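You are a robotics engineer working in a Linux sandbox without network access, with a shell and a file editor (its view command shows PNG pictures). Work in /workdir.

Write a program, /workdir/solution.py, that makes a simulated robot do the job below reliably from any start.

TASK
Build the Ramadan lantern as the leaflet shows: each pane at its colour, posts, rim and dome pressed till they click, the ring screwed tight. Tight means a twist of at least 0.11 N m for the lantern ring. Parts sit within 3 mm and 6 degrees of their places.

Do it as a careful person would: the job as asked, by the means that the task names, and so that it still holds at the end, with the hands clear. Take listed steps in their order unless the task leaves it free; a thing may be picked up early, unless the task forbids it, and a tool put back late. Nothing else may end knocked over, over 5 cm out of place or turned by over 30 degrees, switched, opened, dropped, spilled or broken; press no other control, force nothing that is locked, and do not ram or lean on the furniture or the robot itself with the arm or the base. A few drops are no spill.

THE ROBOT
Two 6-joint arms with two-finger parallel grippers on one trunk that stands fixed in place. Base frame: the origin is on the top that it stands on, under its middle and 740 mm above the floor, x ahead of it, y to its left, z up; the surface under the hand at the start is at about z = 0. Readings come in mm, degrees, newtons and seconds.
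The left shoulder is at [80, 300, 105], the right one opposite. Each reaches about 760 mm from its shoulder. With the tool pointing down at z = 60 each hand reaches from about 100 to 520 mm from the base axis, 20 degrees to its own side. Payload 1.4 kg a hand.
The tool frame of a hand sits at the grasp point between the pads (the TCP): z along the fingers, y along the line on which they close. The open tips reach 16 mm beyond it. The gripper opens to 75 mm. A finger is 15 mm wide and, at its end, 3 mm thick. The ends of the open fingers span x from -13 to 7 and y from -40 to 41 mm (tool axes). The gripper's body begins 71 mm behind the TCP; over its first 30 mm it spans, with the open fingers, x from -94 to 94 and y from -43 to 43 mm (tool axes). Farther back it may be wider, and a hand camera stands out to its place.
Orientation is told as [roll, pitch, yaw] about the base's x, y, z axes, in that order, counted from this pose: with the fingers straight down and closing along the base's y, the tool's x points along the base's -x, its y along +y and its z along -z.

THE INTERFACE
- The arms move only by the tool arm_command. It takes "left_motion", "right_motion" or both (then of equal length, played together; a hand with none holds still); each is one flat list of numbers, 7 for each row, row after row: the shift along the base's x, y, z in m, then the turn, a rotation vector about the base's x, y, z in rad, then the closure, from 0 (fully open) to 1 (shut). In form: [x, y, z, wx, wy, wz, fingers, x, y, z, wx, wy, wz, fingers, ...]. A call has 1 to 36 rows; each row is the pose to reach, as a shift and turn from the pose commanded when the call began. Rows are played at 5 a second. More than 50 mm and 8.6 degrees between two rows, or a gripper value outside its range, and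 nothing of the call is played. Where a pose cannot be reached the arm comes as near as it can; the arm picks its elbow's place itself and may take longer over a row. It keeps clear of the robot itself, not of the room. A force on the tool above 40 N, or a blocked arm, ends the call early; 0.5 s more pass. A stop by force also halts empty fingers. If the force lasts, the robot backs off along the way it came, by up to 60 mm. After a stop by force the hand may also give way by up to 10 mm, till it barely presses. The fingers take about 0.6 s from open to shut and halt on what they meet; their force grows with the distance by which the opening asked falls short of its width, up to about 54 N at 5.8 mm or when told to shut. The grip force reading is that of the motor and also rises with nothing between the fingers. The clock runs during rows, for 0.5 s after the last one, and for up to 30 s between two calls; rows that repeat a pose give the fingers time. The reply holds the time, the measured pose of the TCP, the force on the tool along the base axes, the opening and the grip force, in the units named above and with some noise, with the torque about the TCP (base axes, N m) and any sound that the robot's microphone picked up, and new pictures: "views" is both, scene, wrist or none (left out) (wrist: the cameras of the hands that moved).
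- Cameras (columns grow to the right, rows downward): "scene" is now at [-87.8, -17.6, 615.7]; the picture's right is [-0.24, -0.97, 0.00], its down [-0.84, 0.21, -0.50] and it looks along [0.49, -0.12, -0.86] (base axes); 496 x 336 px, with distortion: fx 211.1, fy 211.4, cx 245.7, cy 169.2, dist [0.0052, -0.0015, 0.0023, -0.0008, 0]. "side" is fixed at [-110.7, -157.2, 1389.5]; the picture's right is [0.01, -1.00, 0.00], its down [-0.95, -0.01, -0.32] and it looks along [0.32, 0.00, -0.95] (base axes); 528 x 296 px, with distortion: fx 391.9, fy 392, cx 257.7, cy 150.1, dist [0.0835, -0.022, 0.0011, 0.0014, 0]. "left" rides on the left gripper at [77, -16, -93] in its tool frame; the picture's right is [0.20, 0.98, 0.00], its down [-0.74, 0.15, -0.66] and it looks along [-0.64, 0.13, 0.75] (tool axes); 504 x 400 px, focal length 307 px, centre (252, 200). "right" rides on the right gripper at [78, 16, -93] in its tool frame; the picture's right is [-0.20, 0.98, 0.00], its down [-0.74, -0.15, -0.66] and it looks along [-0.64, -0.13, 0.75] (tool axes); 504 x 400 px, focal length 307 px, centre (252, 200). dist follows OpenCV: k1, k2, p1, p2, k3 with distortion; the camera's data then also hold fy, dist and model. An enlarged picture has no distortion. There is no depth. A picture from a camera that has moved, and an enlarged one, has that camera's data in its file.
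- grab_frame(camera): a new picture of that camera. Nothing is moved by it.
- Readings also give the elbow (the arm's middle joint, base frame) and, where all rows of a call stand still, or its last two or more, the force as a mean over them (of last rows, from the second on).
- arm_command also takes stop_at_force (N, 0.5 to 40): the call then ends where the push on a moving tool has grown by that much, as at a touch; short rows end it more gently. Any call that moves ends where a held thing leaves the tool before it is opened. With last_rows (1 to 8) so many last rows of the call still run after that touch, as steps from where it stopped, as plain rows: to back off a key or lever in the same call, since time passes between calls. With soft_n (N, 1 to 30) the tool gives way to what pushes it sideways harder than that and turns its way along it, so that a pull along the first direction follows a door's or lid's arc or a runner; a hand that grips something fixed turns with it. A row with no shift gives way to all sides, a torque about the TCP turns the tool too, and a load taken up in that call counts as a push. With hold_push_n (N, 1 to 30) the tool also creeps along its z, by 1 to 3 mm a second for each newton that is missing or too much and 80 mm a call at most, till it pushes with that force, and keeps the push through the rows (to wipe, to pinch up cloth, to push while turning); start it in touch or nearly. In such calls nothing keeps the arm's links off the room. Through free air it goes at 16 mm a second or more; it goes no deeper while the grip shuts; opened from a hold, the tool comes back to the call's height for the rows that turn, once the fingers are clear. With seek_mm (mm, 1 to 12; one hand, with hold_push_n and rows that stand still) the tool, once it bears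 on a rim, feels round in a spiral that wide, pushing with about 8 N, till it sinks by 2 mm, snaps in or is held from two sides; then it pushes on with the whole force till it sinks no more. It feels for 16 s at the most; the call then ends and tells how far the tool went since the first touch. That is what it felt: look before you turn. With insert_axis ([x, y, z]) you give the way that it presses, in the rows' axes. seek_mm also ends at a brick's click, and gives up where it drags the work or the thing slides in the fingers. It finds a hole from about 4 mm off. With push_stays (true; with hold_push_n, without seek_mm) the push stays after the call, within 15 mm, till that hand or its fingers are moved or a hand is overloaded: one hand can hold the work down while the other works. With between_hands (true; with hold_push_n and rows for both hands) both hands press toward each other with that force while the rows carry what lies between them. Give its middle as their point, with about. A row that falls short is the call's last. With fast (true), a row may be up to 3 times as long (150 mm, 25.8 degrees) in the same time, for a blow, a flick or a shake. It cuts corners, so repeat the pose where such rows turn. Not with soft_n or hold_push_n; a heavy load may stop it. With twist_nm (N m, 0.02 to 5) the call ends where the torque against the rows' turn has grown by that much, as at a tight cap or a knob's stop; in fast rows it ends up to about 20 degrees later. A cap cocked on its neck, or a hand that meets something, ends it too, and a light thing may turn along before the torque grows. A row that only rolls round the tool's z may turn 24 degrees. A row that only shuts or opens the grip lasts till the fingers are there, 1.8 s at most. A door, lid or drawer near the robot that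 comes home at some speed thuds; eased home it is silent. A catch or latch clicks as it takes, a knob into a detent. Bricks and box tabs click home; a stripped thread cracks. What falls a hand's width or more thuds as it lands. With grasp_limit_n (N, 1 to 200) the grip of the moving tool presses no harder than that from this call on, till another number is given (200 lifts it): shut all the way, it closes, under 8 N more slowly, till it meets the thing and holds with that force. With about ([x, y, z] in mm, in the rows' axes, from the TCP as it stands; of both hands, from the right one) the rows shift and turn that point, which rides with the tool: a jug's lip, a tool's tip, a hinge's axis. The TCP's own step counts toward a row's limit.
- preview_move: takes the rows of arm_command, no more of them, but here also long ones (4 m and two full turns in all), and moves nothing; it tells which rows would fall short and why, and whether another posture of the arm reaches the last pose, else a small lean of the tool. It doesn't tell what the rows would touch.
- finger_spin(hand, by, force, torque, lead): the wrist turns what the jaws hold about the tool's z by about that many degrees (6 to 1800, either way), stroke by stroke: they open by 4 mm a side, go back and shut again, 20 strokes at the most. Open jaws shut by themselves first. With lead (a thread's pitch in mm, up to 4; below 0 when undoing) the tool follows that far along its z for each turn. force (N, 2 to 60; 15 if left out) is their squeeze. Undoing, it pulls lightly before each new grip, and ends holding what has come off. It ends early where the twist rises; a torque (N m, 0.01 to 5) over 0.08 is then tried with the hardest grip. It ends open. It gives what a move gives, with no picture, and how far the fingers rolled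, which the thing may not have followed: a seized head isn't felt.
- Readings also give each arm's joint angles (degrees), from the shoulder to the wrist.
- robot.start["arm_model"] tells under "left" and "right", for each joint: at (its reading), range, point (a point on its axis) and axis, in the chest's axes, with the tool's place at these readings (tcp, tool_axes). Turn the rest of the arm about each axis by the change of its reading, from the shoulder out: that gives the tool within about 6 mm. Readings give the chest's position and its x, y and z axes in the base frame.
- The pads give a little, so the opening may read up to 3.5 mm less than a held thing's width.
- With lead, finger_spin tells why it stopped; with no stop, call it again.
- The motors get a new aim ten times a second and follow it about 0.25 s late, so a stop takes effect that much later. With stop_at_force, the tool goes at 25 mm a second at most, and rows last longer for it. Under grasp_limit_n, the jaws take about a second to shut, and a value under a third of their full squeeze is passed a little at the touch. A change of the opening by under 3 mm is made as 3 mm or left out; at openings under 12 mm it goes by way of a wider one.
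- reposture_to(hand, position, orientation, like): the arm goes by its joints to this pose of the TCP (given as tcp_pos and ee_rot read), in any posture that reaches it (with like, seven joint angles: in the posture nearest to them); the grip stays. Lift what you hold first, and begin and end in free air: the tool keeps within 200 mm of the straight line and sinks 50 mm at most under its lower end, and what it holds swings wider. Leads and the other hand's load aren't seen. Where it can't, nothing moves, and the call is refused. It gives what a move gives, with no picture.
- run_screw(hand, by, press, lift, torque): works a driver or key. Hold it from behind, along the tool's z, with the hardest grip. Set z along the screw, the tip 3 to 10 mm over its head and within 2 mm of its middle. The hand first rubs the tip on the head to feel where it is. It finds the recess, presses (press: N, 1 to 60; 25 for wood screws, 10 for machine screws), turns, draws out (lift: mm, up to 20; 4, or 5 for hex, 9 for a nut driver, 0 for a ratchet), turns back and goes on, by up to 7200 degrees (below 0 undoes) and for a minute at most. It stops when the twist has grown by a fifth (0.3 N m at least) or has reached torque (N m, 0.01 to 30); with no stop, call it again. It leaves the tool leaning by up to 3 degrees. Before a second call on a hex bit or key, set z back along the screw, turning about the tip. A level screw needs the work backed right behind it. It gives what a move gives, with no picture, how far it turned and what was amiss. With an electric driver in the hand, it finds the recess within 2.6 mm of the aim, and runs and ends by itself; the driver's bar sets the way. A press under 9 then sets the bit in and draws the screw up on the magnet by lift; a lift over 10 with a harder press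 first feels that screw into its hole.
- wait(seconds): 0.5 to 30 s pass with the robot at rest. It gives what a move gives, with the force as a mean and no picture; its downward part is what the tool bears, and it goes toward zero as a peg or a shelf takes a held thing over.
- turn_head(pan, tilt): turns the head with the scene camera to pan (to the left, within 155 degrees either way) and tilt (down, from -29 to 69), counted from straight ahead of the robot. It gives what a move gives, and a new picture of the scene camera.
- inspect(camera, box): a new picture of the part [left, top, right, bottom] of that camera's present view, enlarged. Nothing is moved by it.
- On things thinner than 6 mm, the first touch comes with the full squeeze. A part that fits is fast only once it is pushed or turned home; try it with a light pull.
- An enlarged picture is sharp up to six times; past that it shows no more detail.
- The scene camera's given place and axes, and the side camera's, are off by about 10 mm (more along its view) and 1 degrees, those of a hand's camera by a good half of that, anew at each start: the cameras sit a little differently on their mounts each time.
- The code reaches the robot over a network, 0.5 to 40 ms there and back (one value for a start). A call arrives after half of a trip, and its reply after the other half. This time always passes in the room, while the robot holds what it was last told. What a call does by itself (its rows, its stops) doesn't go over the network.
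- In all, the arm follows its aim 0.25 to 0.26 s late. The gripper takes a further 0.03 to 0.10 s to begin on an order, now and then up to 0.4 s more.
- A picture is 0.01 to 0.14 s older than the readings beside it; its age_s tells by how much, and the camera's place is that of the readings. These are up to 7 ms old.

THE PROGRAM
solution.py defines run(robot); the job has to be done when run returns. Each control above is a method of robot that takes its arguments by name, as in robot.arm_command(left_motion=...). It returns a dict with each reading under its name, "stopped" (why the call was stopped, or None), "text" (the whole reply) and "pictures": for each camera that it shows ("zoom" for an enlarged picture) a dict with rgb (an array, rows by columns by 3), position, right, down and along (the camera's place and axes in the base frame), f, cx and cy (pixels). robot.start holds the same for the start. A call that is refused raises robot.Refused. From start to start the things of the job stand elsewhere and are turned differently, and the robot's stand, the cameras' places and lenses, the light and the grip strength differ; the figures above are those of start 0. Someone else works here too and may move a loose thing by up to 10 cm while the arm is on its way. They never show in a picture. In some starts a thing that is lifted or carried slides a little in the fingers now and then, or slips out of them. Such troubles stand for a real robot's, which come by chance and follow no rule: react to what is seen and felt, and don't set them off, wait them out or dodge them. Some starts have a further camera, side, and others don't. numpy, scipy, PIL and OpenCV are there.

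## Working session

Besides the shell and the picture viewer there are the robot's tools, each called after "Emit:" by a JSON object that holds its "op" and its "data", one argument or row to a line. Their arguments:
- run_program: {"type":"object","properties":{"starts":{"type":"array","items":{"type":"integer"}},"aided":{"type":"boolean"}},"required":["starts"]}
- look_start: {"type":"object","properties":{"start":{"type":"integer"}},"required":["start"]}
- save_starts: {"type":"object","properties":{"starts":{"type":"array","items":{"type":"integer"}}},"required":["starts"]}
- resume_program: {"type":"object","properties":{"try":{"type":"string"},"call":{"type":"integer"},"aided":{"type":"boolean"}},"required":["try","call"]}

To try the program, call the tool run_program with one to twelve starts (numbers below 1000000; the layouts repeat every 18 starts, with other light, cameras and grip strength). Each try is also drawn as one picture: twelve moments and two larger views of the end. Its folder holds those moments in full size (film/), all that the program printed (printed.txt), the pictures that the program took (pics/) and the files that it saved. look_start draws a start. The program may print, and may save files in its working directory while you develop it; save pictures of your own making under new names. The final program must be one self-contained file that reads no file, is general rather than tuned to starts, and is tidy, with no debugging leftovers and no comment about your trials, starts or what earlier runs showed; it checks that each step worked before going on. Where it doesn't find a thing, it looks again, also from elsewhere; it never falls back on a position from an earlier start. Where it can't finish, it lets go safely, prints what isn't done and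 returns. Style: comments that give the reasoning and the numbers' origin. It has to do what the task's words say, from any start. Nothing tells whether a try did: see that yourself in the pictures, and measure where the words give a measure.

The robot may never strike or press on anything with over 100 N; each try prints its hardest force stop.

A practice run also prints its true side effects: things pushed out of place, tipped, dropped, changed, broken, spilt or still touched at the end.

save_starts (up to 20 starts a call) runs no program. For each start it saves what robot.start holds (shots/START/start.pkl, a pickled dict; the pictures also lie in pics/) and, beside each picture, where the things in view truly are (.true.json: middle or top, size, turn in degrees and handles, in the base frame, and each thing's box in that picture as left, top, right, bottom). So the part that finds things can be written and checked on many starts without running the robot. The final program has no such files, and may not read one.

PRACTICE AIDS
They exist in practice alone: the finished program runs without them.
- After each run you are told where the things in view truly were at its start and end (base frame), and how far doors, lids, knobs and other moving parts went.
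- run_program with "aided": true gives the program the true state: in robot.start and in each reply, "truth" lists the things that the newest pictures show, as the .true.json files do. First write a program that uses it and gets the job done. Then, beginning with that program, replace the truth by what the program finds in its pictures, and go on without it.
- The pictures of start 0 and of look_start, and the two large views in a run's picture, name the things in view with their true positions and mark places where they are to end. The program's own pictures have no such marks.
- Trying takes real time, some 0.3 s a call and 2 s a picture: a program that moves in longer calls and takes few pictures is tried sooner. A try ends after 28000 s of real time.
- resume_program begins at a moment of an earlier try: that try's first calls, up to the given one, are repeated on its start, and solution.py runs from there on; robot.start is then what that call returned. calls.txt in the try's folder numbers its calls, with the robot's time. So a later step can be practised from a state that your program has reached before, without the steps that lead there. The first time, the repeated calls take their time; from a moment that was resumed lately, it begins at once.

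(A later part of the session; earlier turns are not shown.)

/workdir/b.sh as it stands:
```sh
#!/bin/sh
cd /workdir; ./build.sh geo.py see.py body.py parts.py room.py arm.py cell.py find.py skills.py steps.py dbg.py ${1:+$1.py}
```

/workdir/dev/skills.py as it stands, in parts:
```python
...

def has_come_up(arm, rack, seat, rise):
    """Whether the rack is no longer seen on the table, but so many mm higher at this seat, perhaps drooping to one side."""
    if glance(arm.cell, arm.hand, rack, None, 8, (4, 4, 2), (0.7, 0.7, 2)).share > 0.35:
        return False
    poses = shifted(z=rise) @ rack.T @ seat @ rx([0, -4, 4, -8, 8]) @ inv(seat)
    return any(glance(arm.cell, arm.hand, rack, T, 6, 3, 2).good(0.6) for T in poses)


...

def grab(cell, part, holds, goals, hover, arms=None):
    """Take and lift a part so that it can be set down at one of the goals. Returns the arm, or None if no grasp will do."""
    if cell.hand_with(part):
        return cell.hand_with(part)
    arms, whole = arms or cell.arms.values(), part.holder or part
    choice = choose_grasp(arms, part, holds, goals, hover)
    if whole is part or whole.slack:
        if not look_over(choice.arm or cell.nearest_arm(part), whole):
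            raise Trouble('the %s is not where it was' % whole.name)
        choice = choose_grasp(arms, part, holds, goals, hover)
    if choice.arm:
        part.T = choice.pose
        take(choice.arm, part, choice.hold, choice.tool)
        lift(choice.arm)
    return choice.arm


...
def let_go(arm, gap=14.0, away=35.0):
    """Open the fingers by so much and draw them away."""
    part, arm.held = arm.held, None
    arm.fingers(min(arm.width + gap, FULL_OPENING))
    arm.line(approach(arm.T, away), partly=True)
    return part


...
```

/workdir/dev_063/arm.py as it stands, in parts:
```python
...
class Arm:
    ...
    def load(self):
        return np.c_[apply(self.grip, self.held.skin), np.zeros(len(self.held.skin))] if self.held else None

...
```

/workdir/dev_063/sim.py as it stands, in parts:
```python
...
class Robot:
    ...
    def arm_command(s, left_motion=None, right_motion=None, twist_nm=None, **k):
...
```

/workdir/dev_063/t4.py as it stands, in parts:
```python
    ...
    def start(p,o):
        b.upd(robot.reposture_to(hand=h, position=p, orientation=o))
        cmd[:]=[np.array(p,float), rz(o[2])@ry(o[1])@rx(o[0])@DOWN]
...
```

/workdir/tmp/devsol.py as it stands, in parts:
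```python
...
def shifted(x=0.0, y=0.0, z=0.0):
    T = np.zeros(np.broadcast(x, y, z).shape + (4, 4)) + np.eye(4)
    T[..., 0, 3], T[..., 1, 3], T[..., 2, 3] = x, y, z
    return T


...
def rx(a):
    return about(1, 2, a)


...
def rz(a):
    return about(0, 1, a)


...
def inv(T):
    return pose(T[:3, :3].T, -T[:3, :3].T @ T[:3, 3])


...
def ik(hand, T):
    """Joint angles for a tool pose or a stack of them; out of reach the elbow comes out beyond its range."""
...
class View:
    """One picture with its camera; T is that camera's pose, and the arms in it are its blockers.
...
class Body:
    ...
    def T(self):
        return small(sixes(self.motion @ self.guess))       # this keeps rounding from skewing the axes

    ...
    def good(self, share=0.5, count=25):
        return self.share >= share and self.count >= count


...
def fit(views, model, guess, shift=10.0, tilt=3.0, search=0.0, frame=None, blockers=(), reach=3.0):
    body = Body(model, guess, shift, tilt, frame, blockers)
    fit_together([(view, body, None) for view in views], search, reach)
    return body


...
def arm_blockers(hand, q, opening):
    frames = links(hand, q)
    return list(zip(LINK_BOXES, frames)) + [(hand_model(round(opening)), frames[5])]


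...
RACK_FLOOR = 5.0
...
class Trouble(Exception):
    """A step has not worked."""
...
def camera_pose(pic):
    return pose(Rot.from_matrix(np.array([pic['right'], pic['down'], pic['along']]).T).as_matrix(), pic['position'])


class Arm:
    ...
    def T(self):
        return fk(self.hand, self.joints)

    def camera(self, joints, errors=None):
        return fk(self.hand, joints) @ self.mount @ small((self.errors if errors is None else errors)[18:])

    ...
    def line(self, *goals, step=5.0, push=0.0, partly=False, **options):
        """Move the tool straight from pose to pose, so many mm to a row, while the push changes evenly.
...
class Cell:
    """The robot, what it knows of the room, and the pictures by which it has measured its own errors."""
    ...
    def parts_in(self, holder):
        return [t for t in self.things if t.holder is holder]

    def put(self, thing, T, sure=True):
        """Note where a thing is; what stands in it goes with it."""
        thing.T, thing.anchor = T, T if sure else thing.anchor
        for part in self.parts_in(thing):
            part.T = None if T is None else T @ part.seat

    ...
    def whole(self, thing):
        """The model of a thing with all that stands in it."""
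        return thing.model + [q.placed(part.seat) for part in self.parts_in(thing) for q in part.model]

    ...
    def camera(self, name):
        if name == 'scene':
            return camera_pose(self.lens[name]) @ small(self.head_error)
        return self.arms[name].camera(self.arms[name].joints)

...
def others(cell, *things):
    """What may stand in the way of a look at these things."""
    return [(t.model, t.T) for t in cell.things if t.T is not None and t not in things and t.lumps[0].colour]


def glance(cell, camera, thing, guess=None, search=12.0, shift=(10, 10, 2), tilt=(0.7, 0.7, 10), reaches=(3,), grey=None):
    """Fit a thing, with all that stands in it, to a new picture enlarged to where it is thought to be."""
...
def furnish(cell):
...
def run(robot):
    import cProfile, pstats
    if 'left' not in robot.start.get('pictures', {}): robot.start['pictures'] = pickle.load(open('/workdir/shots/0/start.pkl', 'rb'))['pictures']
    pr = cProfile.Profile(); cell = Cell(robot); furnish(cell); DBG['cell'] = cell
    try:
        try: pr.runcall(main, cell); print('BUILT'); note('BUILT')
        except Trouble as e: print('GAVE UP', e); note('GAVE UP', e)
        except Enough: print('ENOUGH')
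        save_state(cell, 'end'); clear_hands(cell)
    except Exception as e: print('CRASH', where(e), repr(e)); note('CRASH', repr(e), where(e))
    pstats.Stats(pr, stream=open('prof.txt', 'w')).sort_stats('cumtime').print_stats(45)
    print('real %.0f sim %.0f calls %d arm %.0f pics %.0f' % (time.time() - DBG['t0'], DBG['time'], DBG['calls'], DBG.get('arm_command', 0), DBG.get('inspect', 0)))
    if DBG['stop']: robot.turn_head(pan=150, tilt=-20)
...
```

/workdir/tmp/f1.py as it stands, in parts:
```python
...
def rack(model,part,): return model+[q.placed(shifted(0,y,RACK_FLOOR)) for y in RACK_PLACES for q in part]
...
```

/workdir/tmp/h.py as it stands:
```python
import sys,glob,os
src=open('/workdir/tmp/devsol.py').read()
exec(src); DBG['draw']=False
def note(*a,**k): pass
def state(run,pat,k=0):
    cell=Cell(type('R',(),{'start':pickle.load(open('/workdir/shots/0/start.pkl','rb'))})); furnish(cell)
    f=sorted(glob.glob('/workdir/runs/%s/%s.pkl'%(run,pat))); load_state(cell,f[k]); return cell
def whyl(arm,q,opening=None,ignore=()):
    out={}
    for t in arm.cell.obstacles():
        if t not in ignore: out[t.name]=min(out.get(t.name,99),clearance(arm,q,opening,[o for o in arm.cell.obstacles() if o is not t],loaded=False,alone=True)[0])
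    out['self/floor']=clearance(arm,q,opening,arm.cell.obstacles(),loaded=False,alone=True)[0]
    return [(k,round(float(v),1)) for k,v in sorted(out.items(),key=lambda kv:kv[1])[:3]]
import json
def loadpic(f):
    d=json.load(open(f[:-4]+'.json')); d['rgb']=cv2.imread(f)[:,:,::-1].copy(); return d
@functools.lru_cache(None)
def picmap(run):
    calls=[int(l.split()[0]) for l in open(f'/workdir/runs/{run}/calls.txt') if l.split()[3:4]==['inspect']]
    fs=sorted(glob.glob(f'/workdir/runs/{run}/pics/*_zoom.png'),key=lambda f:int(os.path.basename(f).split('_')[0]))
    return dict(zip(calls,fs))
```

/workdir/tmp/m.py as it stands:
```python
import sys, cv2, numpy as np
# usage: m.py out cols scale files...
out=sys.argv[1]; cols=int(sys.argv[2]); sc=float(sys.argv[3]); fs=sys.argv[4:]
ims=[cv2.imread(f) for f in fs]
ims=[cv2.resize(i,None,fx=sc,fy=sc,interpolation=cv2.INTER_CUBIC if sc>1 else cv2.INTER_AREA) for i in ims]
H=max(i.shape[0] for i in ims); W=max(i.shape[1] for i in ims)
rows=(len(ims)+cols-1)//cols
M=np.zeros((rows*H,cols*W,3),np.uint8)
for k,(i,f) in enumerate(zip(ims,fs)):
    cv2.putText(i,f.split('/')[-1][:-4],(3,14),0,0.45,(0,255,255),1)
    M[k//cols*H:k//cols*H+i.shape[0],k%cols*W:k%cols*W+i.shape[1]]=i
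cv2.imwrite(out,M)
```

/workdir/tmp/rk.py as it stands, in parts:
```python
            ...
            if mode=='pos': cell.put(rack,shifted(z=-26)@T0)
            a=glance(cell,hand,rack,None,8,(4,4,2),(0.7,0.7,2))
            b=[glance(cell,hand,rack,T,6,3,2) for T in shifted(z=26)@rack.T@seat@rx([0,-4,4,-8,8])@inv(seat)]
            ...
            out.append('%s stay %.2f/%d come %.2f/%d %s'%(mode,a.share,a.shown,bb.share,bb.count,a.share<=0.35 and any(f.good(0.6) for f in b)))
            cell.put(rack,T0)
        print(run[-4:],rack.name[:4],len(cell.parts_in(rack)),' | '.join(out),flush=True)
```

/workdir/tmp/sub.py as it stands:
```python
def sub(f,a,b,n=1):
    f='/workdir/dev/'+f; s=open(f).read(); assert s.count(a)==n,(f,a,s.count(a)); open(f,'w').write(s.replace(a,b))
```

View /workdir/tmp/m1120.png

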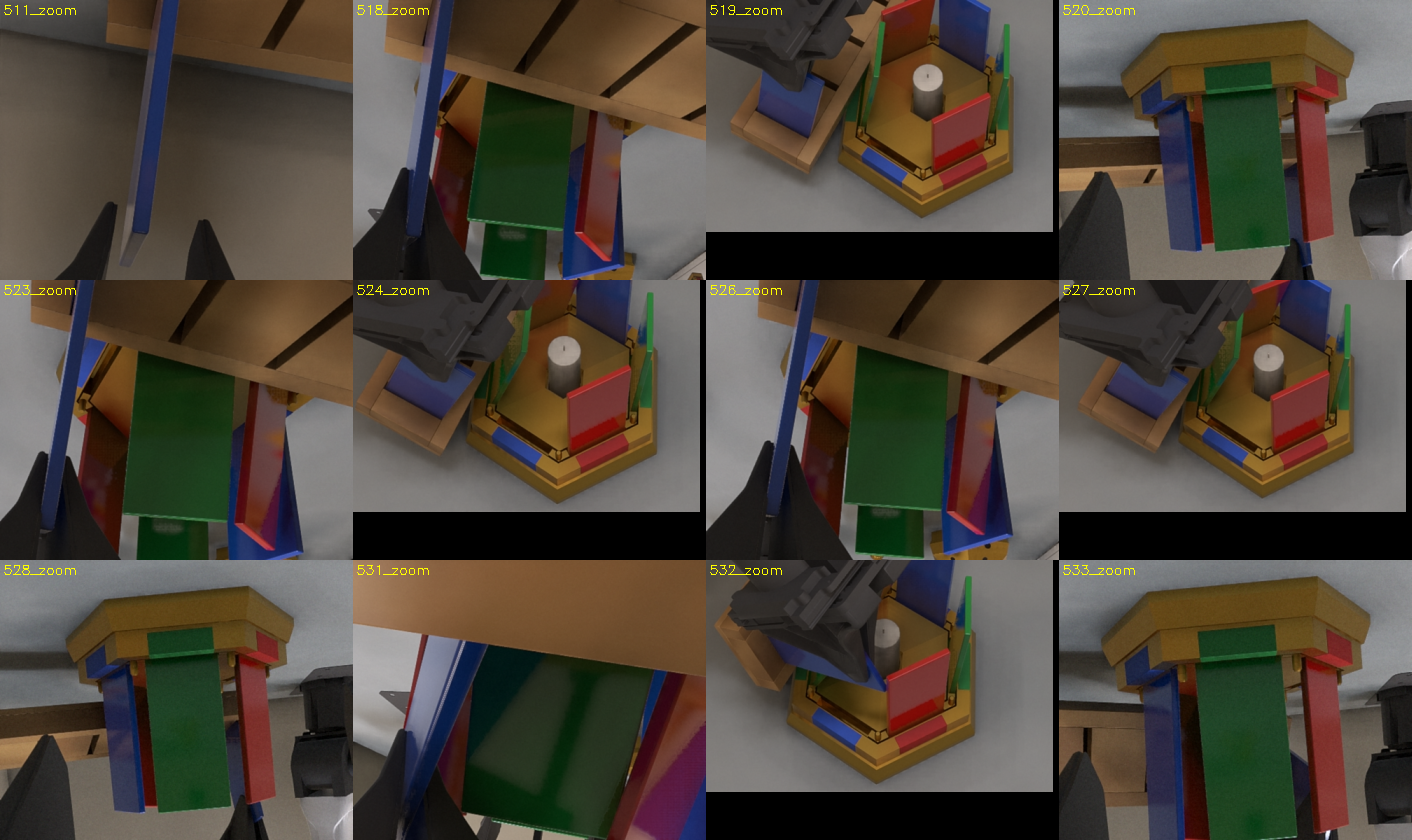

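```bash
cd /workdir; cat > tmp/q9.py <<'E'
exec(open('/workdir/tmp/h.py').read())
pm=picmap('064_start1120')
for c,f in pm.items():
    if 430<c<560:
        d=json.load(open(f[:-4]+'.json')); print(c,os.path.basename(f),np.round(d['position']))
E
python3 tmp/q9.py | awk '{printf "%s | ", $0} END{print ""}'; grep -n "def command" -A40 dev/arm.py; grep -n "def follow" -A45 dev/arm.py
```

```text
432 475_zoom.png [351. 164. 143.] | 437 480_zoom.png [104.  46. 182.] | 438 481_zoom.png [-76.   0. 627.] | 439 482_zoom.png [ 205. -330.   86.] | 441 484_zoom.png [120.  42. 178.] | 442 485_zoom.png [-76.   0. 627.] | 443 486_zoom.png [ 205. -330.   86.] | 446 489_zoom.png [118.  46. 176.] | 447 490_zoom.png [-76.   0. 627.] | 448 491_zoom.png [ 205. -330.   86.] | 456 500_zoom.png [ 99.  40. 183.] | 457 501_zoom.png [-76.   0. 627.] | 458 502_zoom.png [ 205. -330.   86.] | 459 503_zoom.png [-76.   0. 627.] | 460 504_zoom.png [-76.   0. 627.] | 461 505_zoom.png [-76.   0. 627.] | 462 506_zoom.png [-76.   0. 627.] | 463 507_zoom.png [-76.   0. 627.] | 465 509_zoom.png [349.  79. 165.] | 467 511_zoom.png [352.  86. 133.] | 474 518_zoom.png [229. 191. 184.] | 475 519_zoom.png [-76.   0. 627.] | 476 520_zoom.png [ 205. -330.   86.] | 478 523_zoom.png [223. 171. 183.] | 479 524_zoom.png [-76.  -0. 627.] | 480 525_zoom.png [ 205. -330.   86.] | 481 526_zoom.png [224. 170. 182.] | 482 527_zoom.png [-76.  -0. 627.] | 483 528_zoom.png [ 205. -330.   86.] | 486 531_zoom.png [235. 123. 119.] | 487 532_zoom.png [-76.   0. 627.] | 488 533_zoom.png [ 205. -330.   86.] | 489 534_zoom.png [236. 121. 119.] | 490 535_zoom.png [-76.   0. 627.] | 491 536_zoom.png [ 205. -330.   86.] | 493 538_zoom.png [-76.   0. 627.] | 494 539_zoom.png [-76.   0. 627.] | 495 540_zoom.png [-76.   0. 627.] | 496 541_zoom.png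 [-76.   0. 627.] | 497 542_zoom.png [-76.   0. 627.] | 499 544_zoom.png [-76.   0. 627.] | 503 549_zoom.png [-76.  -0. 627.] | 504 550_zoom.png [-76.  -0. 627.] | 505 551_zoom.png [-76.  -0. 627.] | 506 552_zoom.png [-76.  -0. 627.] | 507 553_zoom.png [-76.  -0. 627.] | 508 554_zoom.png [-76.  -0. 627.] | 509 555_zoom.png [-76.  -0. 627.] | 510 556_zoom.png [-76.  -0. 627.] | 511 557_zoom.png [-76.  -0. 627.] | 513 559_zoom.png [  89. -219.  258.] | 514 560_zoom.png [  89. -219.  258.] | 515 561_zoom.png [  89. -219.  258.] | 517 563_zoom.png [ 134. -139.  216.] | 518 564_zoom.png [ 134. -139.  216.] | 520 566_zoom.png [ 204. -212.  222.] | 522 568_zoom.png [225. -72. 198.] | 524 570_zoom.png [-76.   0. 627.] | 527 573_zoom.png [-76.  -0. 627.] | 528 574_zoom.png [-76.  -0. 627.] | 529 575_zoom.png [-76.  -0. 627.] | 530 576_zoom.png [-76.  -0. 627.] | 531 577_zoom.png [-76.  -0. 627.] | 532 578_zoom.png [-76.  -0. 627.] | 533 579_zoom.png [-76.  -0. 627.] | 534 580_zoom.png [-76.  -0. 627.] | 535 582_zoom.png [-76.  -0. 627.] | 537 584_zoom.png [  89. -220.  254.] | 538 585_zoom.png [  89. -220.  254.] | 539 586_zoom.png [  89. -220.  254.] | 541 588_zoom.png [ 134. -136.  215.] | 542 589_zoom.png [ 134. -136.  215.] | 544 591_zoom.png [ 201. -214.  225.] | 546 593_zoom.png [224. -68. 197.] | 549 596_zoom.png [168.  70. 219.] | 551 598_zoom.png [ 253. -250.  245.] | 553 600_zoom.png [ 163. -324.  230.] | 555 602_zoom.png [ 226. -298.  243.] | 
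97:    def command(self, motion, **options):
98-        """Send rows to the arm. Returns None, or why they fell short."""
99-        reply = self.cell.call('arm_command', **{self.hand + '_motion': motion}, **options)
100-        if reply['stopped'] or 'out of reach' in reply['text']:
101-            # The command has been cut back to somewhere unknown. The force reading tells how far it leads.
102-            lead = np.degrees(self.torques(-np.r_[self.force, self.torque]) / STIFFNESS) * (not reply['stopped'])
103-            self.aim, self.push = fk(self.hand, self.q + lead), np.zeros(6)
104-            return reply['stopped'] or 'out of reach'
105-        return 'it leant on something' if 'leant on' in reply['text'] else None
106-
107-    def follow(self, path, push=0.0, rest=2, touching=False, leeway=0.8, **options):
108-        """Play a path of postures, one to a row.
109-
110-        The command runs ahead of each joint by its friction and by the sag that was last seen in free air.
111-        push holds joint torques to exert, for all rows or for each: it is asked for as a lead on the springs."""
112-        path = np.atleast_2d(path)
113-        push = np.broadcast_to(push, path.shape)
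114-        sides = [self.side]
115-        for step in np.diff(np.vstack([self.joints, path]), axis=0):
116-            sides.append(np.clip(sides[-1] + step / 0.08, -1, 1))
117-        sides = np.array(sides[1:])
118-        reads = path - misreading(self.errors, sides, weight_torques(self.hand, path) - push)
119-        orders = reads + FRICTION * sides + self.sag + np.degrees(push / STIFFNESS)
120-        orders = np.clip(orders, LIMITS[:, 0] + 0.5, LIMITS[:, 1] - 0.5)
121-        rows = [ik(self.hand, self.aim)]
122-        for order in orders:
123-            parts = int(stride(self.hand, np.array([rows[-1], order]))[0] / 40) + 1
124-            rows += list(np.linspace(rows[-1], order, parts + 1)[1:])
125-        rows = fk(self.hand, np.array(rows[1:] + rows[-1:] * rest))
126-        before = self.q
127-        for batch in np.array_split(rows, math.ceil(len(rows) / 36)):
128-            motion = [float(x) for T in batch for x in
129-                      (*(T[:3, 3] - self.aim[:3, 3]) / 1000, *turn_between(self.aim, T), self.closure)]
130-            self.aim = batch[-1]
131-            why = self.command(motion, **options)
132-            if why:
133-                if why == 'out of reach' or 'leant' in why or 'blocked' in why and not touching:
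134-                    self.balked = np.vstack([self.balked, self.joints])
135-                raise Stopped('the %s arm fell short: %s' % (self.hand, why))
136-        # The motors went along the plan, bent so that it ends where they were read; the play trails them.
137-        went = reads + (self.q - reads[-1]) * np.linspace(0, 1, len(reads) + 1)[1:, None]
107:    def follow(self, path, push=0.0, rest=2, touching=False, leeway=0.8, **options):
108-        """Play a path of postures, one to a row.
109-
110-        The command runs ahead of each joint by its friction and by the sag that was last seen in free air.
111-        push holds joint torques to exert, for all rows or for each: it is asked for as a lead on the springs."""
112-        path = np.atleast_2d(path)
113-        push = np.broadcast_to(push, path.shape)
114-        sides = [self.side]
115-        for step in np.diff(np.vstack([self.joints, path]), axis=0):
116-            sides.append(np.clip(sides[-1] + step / 0.08, -1, 1))
117-        sides = np.array(sides[1:])
118-        reads = path - misreading(self.errors, sides, weight_torques(self.hand, path) - push)
119-        orders = reads + FRICTION * sides + self.sag + np.degrees(push / STIFFNESS)
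120-        orders = np.clip(orders, LIMITS[:, 0] + 0.5, LIMITS[:, 1] - 0.5)
121-        rows = [ik(self.hand, self.aim)]
122-        for order in orders:
123-            parts = int(stride(self.hand, np.array([rows[-1], order]))[0] / 40) + 1
124-            rows += list(np.linspace(rows[-1], order, parts + 1)[1:])
125-        rows = fk(self.hand, np.array(rows[1:] + rows[-1:] * rest))
126-        before = self.q
127-        for batch in np.array_split(rows, math.ceil(len(rows) / 36)):
128-            motion = [float(x) for T in batch for x in
129-                      (*(T[:3, 3] - self.aim[:3, 3]) / 1000, *turn_between(self.aim, T), self.closure)]
130-            self.aim = batch[-1]
131-            why = self.command(motion, **options)
132-            if why:
133-                if why == 'out of reach' or 'leant' in why or 'blocked' in why and not touching:
134-                    self.balked = np.vstack([self.balked, self.joints])
135-                raise Stopped('the %s arm fell short: %s' % (self.hand, why))
136-        # The motors went along the plan, bent so that it ends where they were read; the play trails them.
137-        went = reads + (self.q - reads[-1]) * np.linspace(0, 1, len(reads) + 1)[1:, None]
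138-        for step in np.diff(np.vstack([before, went]), axis=0):
139-            self.lag = np.clip(self.lag + step / np.maximum(self.errors[6:12], 0.03), -1, 1)
140-        self.side, self.push = sides[-1], push[-1]
141-        if not touching:
142-            self.sag = np.clip(orders[-1] - self.q - FRICTION * self.side, self.free_sag - leeway, self.free_sag + leeway)
143-
144-    def travel(self, goal, parking=False):
145-        """Go to a posture or pose by a free way, slowly where it is tight and at the way's corners."""
146-        goal = goal if goal.ndim == 1 else ik(self.hand, goal)
147-        if self.margin(goal) < 0:
148-            raise Trouble('the %s arm cannot reach its goal' % self.hand)
149-        if arms_apart(self, np.linspace(self.joints, goal, 8)[1:]).min() < 25 and not parking:
150-            self.other.park()
151-        way, path = route(self, goal), []
152-        for a, b in zip(way, way[1:]):
```

```bash
cd /workdir; sed -n 463,475p runs/064_start1120/calls.txt; cat runs/064_start1120/pics/511_zoom.json | tr -d ' \n'; echo; cat runs/064_start1120/pics/509_zoom.json | tr -d ' \n'; echo; ls runs/064_start1120/pics | grep -v zoom | sort -n | head -50 | tr '\n' ' '; grep -n "def look" -A32 dev/cell.py; grep -n "def call" -A25 dev/cell.py
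```

```text
463 622.0 s inspect
464 626.1 s arm_command
465 626.1 s inspect
466 628.3 s arm_command
467 628.3 s inspect
468 629.9 s arm_command
469 631.0 s arm_command
470 631.9 s arm_command
471 634.2 s arm_command
472 640.5 s arm_command
473 645.2 s arm_command
474 645.5 s inspect
475 645.6 s inspect
{"position":[351.5,85.8,132.9],"right":[-0.185,0.9787,-0.0887],"down":[0.1102,0.1103,0.9877],"along":[0.9766,0.1729,-0.1282],"f":628.3,"cx":227.4,"cy":409.8,"age_s":0.114}
{"position":[348.8,79.2,165.0],"right":[-0.203,0.9661,-0.1591],"down":[0.1097,0.184,0.9767],"along":[0.973,0.1809,-0.1434],"f":729.1,"cx":202.1,"cy":475.5,"age_s":0.096}
000_left.json 000_left.png 000_right.json 000_right.png 000_scene.json 000_scene.png 000_side.json 000_side.png 003_scene.json 003_scene.png 76:    def look(self, name, points=None, border=8.0, box=None, grey=None):
77-        """A picture from this camera, enlarged (up to six times) so that it just shows the points."""
78-        lens = self.lens[name]
79-        size = np.array(lens['rgb'].shape[1::-1])
80-        if points is not None:
81-            d = apply(inv(self.camera(name)), points)
82-            depth = np.maximum(d[:, 2:], 30.0)
83-            low = np.clip((lens['f'] * (d[:, :2] - border) / depth).min(0) + (lens['cx'], lens['cy']), 0, size)
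84-            high = np.clip((lens['f'] * (d[:, :2] + border) / depth).max(0) + (lens['cx'], lens['cy']), 0, size)
85-            half = size * np.clip(((high - low) / size).max(), 1 / 6, 1) / 2
86-            middle = np.clip((low + high) / 2, half, size - half)
87-            box = np.r_[middle - half, middle + half]
88-        box = [int(round(x)) for x in ((0, 0, *size) if box is None else box)]
89-        pic = self.call('inspect', camera=name, box=box)['pictures']['zoom']
90-        if name != 'scene':     # the camera's place has more digits than the tool's reading
91-            arm = self.arms[name]
92-            arm.q = ik(name, camera_pose(pic) @ inv(arm.mount))
93-            if arm.held:
94-                arm.held.T = arm.T @ arm.grip
95-        blockers = [b for a in self.arms.values()
96-                    for b in arm_blockers(a.hand, a.joints, a.width)[-1 if a.hand == name else 0:]]
97-        view = View(pic, self.camera(name), blockers, grey)
98-        view.name = name
99-        view.readings = None if name == 'scene' else (arm.q, arm.lag, weight_torques(name, arm.q) - arm.push)
100-        return view
101-
102-    def posed(self, name, readings, errors):
103-        """Where a camera was at these readings, if the robot has these errors."""
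104-        if name == 'scene':
105-            return camera_pose(self.lens[name]) @ small(errors[name])
106-        q, lag, load = readings
107-        return self.arms[name].camera(q + misreading(errors[name], lag, load), errors[name])
108-
56:    def call(self, control, **arguments):
57-        try:
58-            reply = getattr(self.robot, control)(**arguments)
59-        except self.robot.Refused as refusal:
60-            raise Trouble('%s was refused: %s' % (control, refusal))
61-        for arm in self.arms.values() if 'left_tcp_pos' in reply else ():
62-            arm.take(reply)
63-            if arm.held:
64-                arm.held.T = arm.T @ arm.grip
65-        heard = str(reply.get('heard'))
66-        self.clicks += heard.count('snap') - heard.count('pop')     # a pop is a click coming undone
67-        if self.fitting and self.fitting.clicks and ('snap' in heard or 'pop' in heard):
68-            self.fitting.clicked = heard.rfind('snap') > heard.rfind('pop')
69-        return reply
70-
71-    def camera(self, name):
72-        if name == 'scene':
73-            return camera_pose(self.lens[name]) @ small(self.head_error)
74-        return self.arms[name].camera(self.arms[name].joints)
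75-
76-    def look(self, name, points=None, border=8.0, box=None, grey=None):
77-        """A picture from this camera, enlarged (up to six times) so that it just shows the points."""
78-        lens = self.lens[name]
79-        size = np.array(lens['rgb'].shape[1::-1])
80-        if points is not None:
81-            d = apply(inv(self.camera(name)), points)
```

```bash
cd /workdir; cat > solution.py <<'E'
import numpy as np
def run(robot):
    def rows(a, b, n, **k):
        m = [float(x) for t in list(np.linspace(0, 1, n + 1)[1:]) + [1, 1] for x in (*(np.array(a) * t / 1000), *(np.array(b) * t), 1.0)]
        r = robot.arm_command(left_motion=m, **k)
        print(r['left_tcp_pos'], r['left_ee_rot'], r['left_contact_force'], r['left_ft_torque'], r['left_width'], r['stopped'])
    s = robot.start
    print(s['left_tcp_pos'], s['left_ee_rot'], s['left_contact_force'], s['left_ft_torque'], s['left_width'])
    robot.grab_frame(camera='left'); robot.grab_frame(camera='scene')
    rows((0, 0, -38), (0, 0, 0), 12, views='both')
    rows((0, 0, 0), np.radians(5) * np.array([-0.98, -0.2, 0]), 5, about=[5, 0, -90], views='both')
    rows((0, 0, 40), (0, 0, 0), 8, views='both')
    rows((0, 0, 30), (0, 0, 0), 6, views='both')
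E
```

```text
(no output)
```

Emit:
{"op": "resume_program", "data": {
  "try": "064_start1120",
  "call": 471
}}

```text
start 1120: the program ran to its end; ended at 644 s after 6 calls; force stops 0; side effects: fl pane5 is still touched; picture: runs/065_start1120/film.png
truly, at the start (base frame, mm): lantern base middle [313.0, -123.0, 19.0], turned 115.0 degrees; lantern candle middle [408.0, 395.0, 29.0], turned -99.0 degrees; red pane middle [474.0, 304.0, 56.0], turned 2.0 degrees; green pane middle [477.0, 224.0, 56.0], turned 2.0 degrees; blue pane middle [480.0, 145.0, 56.0], turned 2.0 degrees; red pane middle [476.0, 264.0, 56.0], turned 2.0 degrees; green pane middle [478.0, 185.0, 56.0], turned 2.0 degrees; blue pane middle [481.0, 105.0, 56.0], turned 2.0 degrees; lantern crown middle [336.0, -607.0, 6.0], turned -35.0 degrees; lantern post middle [453.0, 40.0, 54.0], turned -90.0 degrees; lantern post middle [453.0, 0.0, 54.0], turned -90.0 degrees; lantern post middle [453.0, -40.0, 54.0], turned -90.0 degrees; lantern post middle [453.0, -80.0, 54.0], turned -90.0 degrees; lantern post middle [453.0, -120.0, 54.0], turned -90.0 degrees; lantern post middle [453.0, -160.0, 54.0], turned -90.0 degrees; lantern rim middle [219.0, 78.0, 8.0], turned 111.0 degrees
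truly, at the end (base frame, mm): lantern base middle [229.0, 11.0, 19.0], turned 117.0 degrees; lantern candle middle [228.0, 10.0, 45.0], turned -159.0 degrees; red pane middle [186.0, -12.0, 67.0], turned -62.0 degrees; green pane middle [227.0, -38.0, 67.0], turned -3.0 degrees; blue pane middle [270.0, -15.0, 67.0], turned -123.0 degrees; red pane middle [269.0, 32.0, 67.0], turned -63.0 degrees; green pane middle [231.0, 56.0, 67.0], turned -3.0 degrees; blue pane middle [481.0, 112.0, 116.0], turned 1.0 degrees; lantern crown middle [336.0, -607.0, 6.0], turned -35.0 degrees; lantern post middle [453.0, 40.0, 54.0], turned -90.0 degrees; lantern post middle [453.0, 0.0, 54.0], turned -90.0 degrees; lantern post middle [453.0, -40.0, 54.0], turned -90.0 degrees; lantern post middle [453.0, -80.0, 54.0], turned -90.0 degrees; lantern post middle [453.0, -120.0, 54.0], turned -90.0 degrees; lantern post middle [453.0, -160.0, 54.0], turned -90.0 degrees; lantern rim middle [231.0, -513.0, 8.0], turned -3.0 degrees
[472.2, 103.0, 125.6] [2.8, -40.4, -0.5] [-1.5, 0.8, -3.5] [-0.25, -0.03, 0.01] 3.0
[472.9, 102.8, 102.2] [2.2, -41.2, -0.2] [1.5, -0.4, 1.8] [0.0, 0.08, 0.02] 3.0 None
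[471.3, 110.0, 102.5] [-2.7, -42.8, 3.1] [-0.6, -1.0, 3.3] [0.06, 0.18, 0.02] 3.0 None
[473.6, 109.3, 131.4] [-2.6, -42.7, 3.1] [-0.1, 0.3, -1.2] [0.04, -0.03, 0.03] 3.0 None
[475.4, 110.1, 162.5] [-3.1, -42.9, 3.5] [0.4, 0.5, -1.4] [-0.02, -0.05, 0.05] 3.0 None
```

```bash
cd /workdir; cp solution.py tmp/jam_test.py; cp tmp/final_B.py solution.py; ls runs | tail -2
```

```text
064_start1120
065_start1120
```

```bash
cd /workdir; ls runs/065_start1120/pics/*.png | sort -V | tail -14 | tr '\n' ' '; python3 tmp/m.py tmp/a.png 5 0.6 $(ls runs/065_start1120/pics/*_left.png | sort -V | tail -5) $(ls runs/065_start1120/pics/*_scene.png | sort -V | tail -5)
```

```text
runs/065_start1120/pics/517_left.png runs/065_start1120/pics/518_scene.png runs/065_start1120/pics/519_left.png runs/065_start1120/pics/519_scene.png runs/065_start1120/pics/520_left.png runs/065_start1120/pics/520_scene.png runs/065_start1120/pics/521_left.png runs/065_start1120/pics/521_scene.png runs/065_start1120/pics/522_left.png runs/065_start1120/pics/522_scene.png 
```

View /workdir/tmp/a.png

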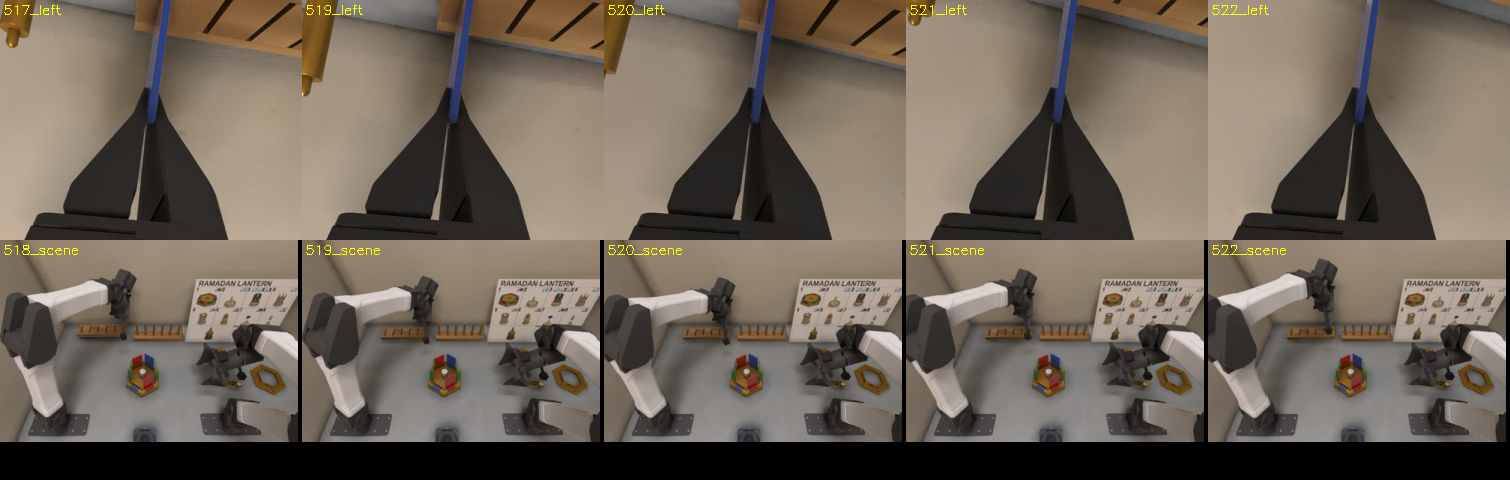

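```bash
cd /workdir; cat > tmp/ed9.py <<'E'
exec(open('/workdir/tmp/sub.py').read())
s=open('/workdir/dev/skills.py').read()
a=s.index('def has_come_up'); b=s.index('def grab(')
new='''def has_come_up(arm, rack, slot, rise):
    """Whether the rack is seen clearly better so many mm higher at this slot, perhaps drooping, than on the table."""
    staying = glance(arm.cell, arm.hand, rack, None, 8, (4, 4, 2), (0.7, 0.7, 2))
    if staying.share > 0.6:
        return False
    blockers = others(arm.cell, rack, *arm.cell.parts_in(rack))
    fits = [fit([staying.view], arm.cell.whole(rack), shifted(z=rise) @ slot @ rx(droop) @ inv(slot) @ rack.T,
                3, 2, 6, shifted(z=rise) @ slot, blockers) for droop in (0, -4, 4, -8, 8)]
    note('come up', staying.share, [(round(f.share, 2), f.count) for f in fits])
    return any(f.good(max(staying.share + 0.25, 0.7)) and (f.T @ inv(rack.T) @ slot - slot)[2, 3] > 12 for f in fits)


def lift(arm):
    """Lift the part just taken. If it leans away from its rack's middle, the light rack may jam on it and come along.

    Then both go down again, and the part leans the other way, where the table under the rack undoes the jam."""
    (holder, seat), start = arm.held.taken_from, arm.T
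    arm.line(shifted(z=30) @ start, partly=True)
    note('lifted', arm.width)
    if holder not in arm.cell.racks:
        return
    slot = holder.T @ shifted(*seat[:3, 3])
    for lean in (5, 9, None):
        if not has_come_up(arm, holder, slot, (arm.T - start)[2, 3]):
            return
        print('%s: the %s has come up with it' % (arm.held.name, holder.name))
        arm.line(start, step=3, touching=True)
        if lean:
            leaning = slot @ rx(lean * np.sign(seat[1, 3])) @ inv(slot) @ start
            arm.line(leaning, shifted(z=30) @ leaning, step=3, touching=True)
    raise Trouble('the %s does not come out of the %s' % (let_go(arm).name, holder.name))


'''
open('/workdir/dev/skills.py','w').write(s[:a]+new+s[b:])
E
python3 tmp/ed9.py; ./b.sh; cp solution.py tmp/devsol.py; cp tmp/final_B.py solution.py
cat > tmp/rk2.py <<'E'
exec(open('/workdir/tmp/h.py').read())
def note(*a,**k):
    if a[0] in('come up',): print('    ',a)
    if a[0]=='see': print('    see',np.round(a[4],1),round(a[5],2),a[6])
cell=Cell(type('R',(),{'start':pickle.load(open('/workdir/shots/0/start.pkl','rb'))})); furnish(cell)
arm=cell.left; rack=cell.racks[0]
for p in cell.parts: p.holder=None; p.T=None
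def setpic(n):
    pic=loadpic('/workdir/runs/065_start1120/pics/%d_left.png'%n); arm.q=ik('left',camera_pose(pic)@inv(arm.mount)); arm.width=3
    v=View(pic,cell.camera('left'),arm_blockers('left',arm.joints,arm.width)[-1:]); cell.look=lambda *a,**k:v
setpic(519); z0=arm.T[2,3]
cell.put(rack,shifted(477.5,204.5,0)@rz(2))
best=max((glance(cell,'left',rack,shifted(x,y,z)@rack.T,14,(15,15,12),(4,4,4)) for x in (0,) for y in (-8,0,8) for z in (-10,0,10)),key=lambda f:f.count)
cell.put(rack,best.T); print(np.round(best.T,2))
slot=rack.T@shifted(0,-100,RACK_FLOOR)
for n in (517,521,522):
    setpic(n); print(n,arm.T[2,3]-z0,has_come_up(arm,rack,slot,arm.T[2,3]-z0))
E
timeout 100 python3 tmp/rk2.py
python3 - <<'E'
s=open('/workdir/tmp/rk.py').read()
a=s.index("            a=glance"); b=s.index("            cell.put(rack,T0)")
s=s[:a]+"            out.append('%s %s'%(mode,has_come_up(arm,rack,rack.T@seat,26)))\n"+s[b:]
open('/workdir/tmp/rk3.py','w').write(s)
E
ls -d runs/061_* | head -12 | tr '\n' ' '
(timeout 70 python3 tmp/rk3.py 061_start1084 061_start1090 > tmp/rk3a.txt 2>&1 & timeout 70 python3 tmp/rk3.py $(ls runs | grep ^061 | grep -v "1084\|1090" | head -3) > tmp/rk3b.txt 2>&1; wait); cat tmp/rk3a.txt tmp/rk3b.txt | cut -d' ' -f2,4- | sort | uniq -c
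```

```text
    see [-3.   4.9 -2.9 -0.4  0.1  0.1] 0.94 61
    see [-9.1  5.1 -8.7 -0.4  0.3  0.1] 0.94 61
    see [-15.2   5.6 -14.5  -0.8   0.5  -0.6] 0.94 60
    see [-3.3 -2.7 -3.  -0.8  0.1 -0.6] 0.94 60
    see [-9.3 -2.6 -8.8 -0.9  0.3 -0.7] 0.94 61
    see [-0.1 -2.1  0.   0.  -0.  -0.8] 0.12 9
    see [ -3.5 -10.7  -3.   -0.8   0.1  -0.6] 0.92 59
    see [ -9.5 -10.8  -8.8  -0.5   0.3  -0.2] 0.94 61
    see [-0.1 -9.9  0.1  0.2 -0.  -0.5] 0.12 9
[[  1.    -0.04   0.   474.36]
 [  0.04   1.     0.01 201.32]
 [ -0.    -0.01   1.   -12.94]
 [  0.     0.     0.     1.  ]]
    see [-0.8  0.2 -0.2 -0.   0.   0.1] 0.04 2
     ('come up', 0.03571428571428571, [(0.94, 60), (0.92, 59), (0.89, 58), (0.18, 12), (0.88, 56)])
517 23.828554386901146 True
    see [-0.2 -0.  -0.1 -0.   0.   0.2] 0.98 44
521 29.34486449859719 False
    see [ 0.  0.  0. -0.  0.  0.] 0.0 0
     ('come up', 0.0, [(0.0, 0), (0.0, 0), (0.0, 0), (0.0, 0), (0.0, 0)])
522 60.70607368653356 False
runs/061_start1084 runs/061_start1085 runs/061_start1086 runs/061_start1087 runs/061_start1088 runs/061_start1089 runs/061_start1090 runs/061_start1091 runs/061_start1092 runs/061_start1093 runs/061_start1094 runs/061_start1095      30 pane neg False | pos True
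      5 post neg False | pos False
     26 post neg False | pos True
```

```bash
cd /workdir; cat tmp/many.sh; ./b.sh; cat >> solution.py <<'E'

_real, _n = has_come_up, [0]
def has_come_up(*a):
    _n[0] += 1
    r = _real(*a)
    print('HAS', _n[0], r, flush=True)
    return _n[0] in (1, 3, 4, 5) or r
E
timeout 170 tmp/many.sh "17 4" 77 rand=1 2>&1 | tail -12; pkill -f "sim" ; ls -t /tmp/*.txt tmp/*.txt tmp/*.log 2>/dev/null | head -4; cp tmp/final_B.py solution.py
```

```text
#!/bin/bash
# many.sh "layouts" seed opts...
export OMP_NUM_THREADS=1 OPENBLAS_NUM_THREADS=1; cp /workdir/solution.py /workdir/tmp/sol_$$.py; export SOL=/workdir/tmp/sol_$$.py
L=$1; S=$2; shift 2
echo $L | tr ' ' '\n' | xargs -P 2 -I{} sh -c "timeout 900 python3 /workdir/dev/sim.py {} $S $* > /workdir/tmp/o_{}_$S.txt 2>&1"
for l in $L; do echo "== $l"; uniq -c /workdir/tmp/o_${l}_$S.txt | tail -n 12 | cut -c5-200; done; rm $SOL
tmp/o_17_77.txt
tmp/o_4_77.txt
tmp/rk3b.txt
tmp/rk3a.txt
```

```bash
cd /workdir; rm -f tmp/sol_[0-9]*.py; for f in tmp/o_17_77.txt tmp/o_4_77.txt; do echo == $f; tail -25 $f | cut -c1-160; done; pgrep -fa sim.py; python3 final.py; cp solution.py tmp/final_C.py; diff tmp/final_B.py solution.py; python3 -m pyflakes solution.py 2>&1 | head; python3 -c "import solution; print('ok')"
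```

```text
== tmp/o_17_77.txt
HAS 2 False
HAS 3 False
red pane: the pane rack has come up with it
HAS 4 False
red pane: the pane rack has come up with it
HAS 5 False
red pane: the pane rack has come up with it
   SIM 323 FELL red pane from 6 [479. 273.   0.] [ 0. -1.  0.]
red pane: the red pane does not come out of the pane rack
red pane: no hand can take the red pane
red pane: no hand can take the red pane
red pane: no hand can take the red pane
red pane: no hand can take the red pane
red pane: no hand can take the red pane
   SIM 459 HIT other arm
HAS 6 False
HAS 7 False
HAS 8 False
HAS 9 False
HAS 10 False
HAS 11 False
HAS 12 False
HAS 13 False
HAS 14 False
HAS 15 False
== tmp/o_4_77.txt
LAYOUT base 325 -133 pane rack 389 209 rim 234 74 dome 220 -361 candle 210 348 crown 188 -281 ring 275 -584 yaw 1
HAS 1 False
red pane: the pane rack has come up with it
HAS 2 False
HAS 3 False
green pane: the pane rack has come up with it
HAS 4 False
green pane: the pane rack has come up with it
HAS 5 False
green pane: the pane rack has come up with it
   SIM 351 FELL green pane from 5 [288. 229.   0.] [ 0. -1.  0.]
green pane: the green pane does not come out of the pane rack
green pane: the green pane cannot be passed to the other hand
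   SIM 457 HIT other arm
HAS 6 False
HAS 7 False
HAS 8 False
HAS 9 False
HAS 10 False
HAS 11 False
HAS 12 False
HAS 13 False
HAS 14 False
HAS 15 False
undefined set()
2689 lines; long: []
1691a1692,1722
> def has_come_up(arm, rack, slot, rise):
>     """Whether the rack is seen clearly better so many mm higher at this slot, perhaps drooping, than on the table."""
>     staying = glance(arm.cell, arm.hand, rack, None, 8, (4, 4, 2), (0.7, 0.7, 2))
>     if staying.share > 0.6:
>         return False
>     blockers = others(arm.cell, rack, *arm.cell.parts_in(rack))
>     fits = [fit([staying.view], arm.cell.whole(rack), shifted(z=rise) @ slot @ rx(droop) @ inv(slot) @ rack.T,
>                 3, 2, 6, shifted(z=rise) @ slot, blockers) for droop in (0, -4, 4, -8, 8)]
>     return any(f.good(max(staying.share + 0.25, 0.7)) and (f.T @ inv(rack.T) @ slot - slot)[2, 3] > 12 for f in fits)
> 
> 
> def lift(arm):
>     """Lift the part just taken. If it leans away from its rack's middle, the light rack may jam on it and come along.
> 
>     Then both go down again, and the part leans the other way, where the table under the rack undoes the jam."""
>     (holder, seat), start = arm.held.taken_from, arm.T
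>     arm.line(shifted(z=30) @ start, partly=True)
>     if holder not in arm.cell.racks:
>         return
>     slot = holder.T @ shifted(*seat[:3, 3])
>     for lean in (5, 9, None):
>         if not has_come_up(arm, holder, slot, (arm.T - start)[2, 3]):
>             return
>         print('%s: the %s has come up with it' % (arm.held.name, holder.name))
>         arm.line(start, step=3, touching=True)
>         if lean:
>             leaning = slot @ rx(lean * np.sign(seat[1, 3])) @ inv(slot) @ start
>             arm.line(leaning, shifted(z=30) @ leaning, step=3, touching=True)
>     raise Trouble('the %s does not come out of the %s' % (let_go(arm).name, holder.name))
> 
> 
1705c1736
<         choice.arm.line(shifted(z=30) @ choice.arm.T, partly=True)
---
>         lift(choice.arm)
python3.13: No module named pyflakes
ok
```

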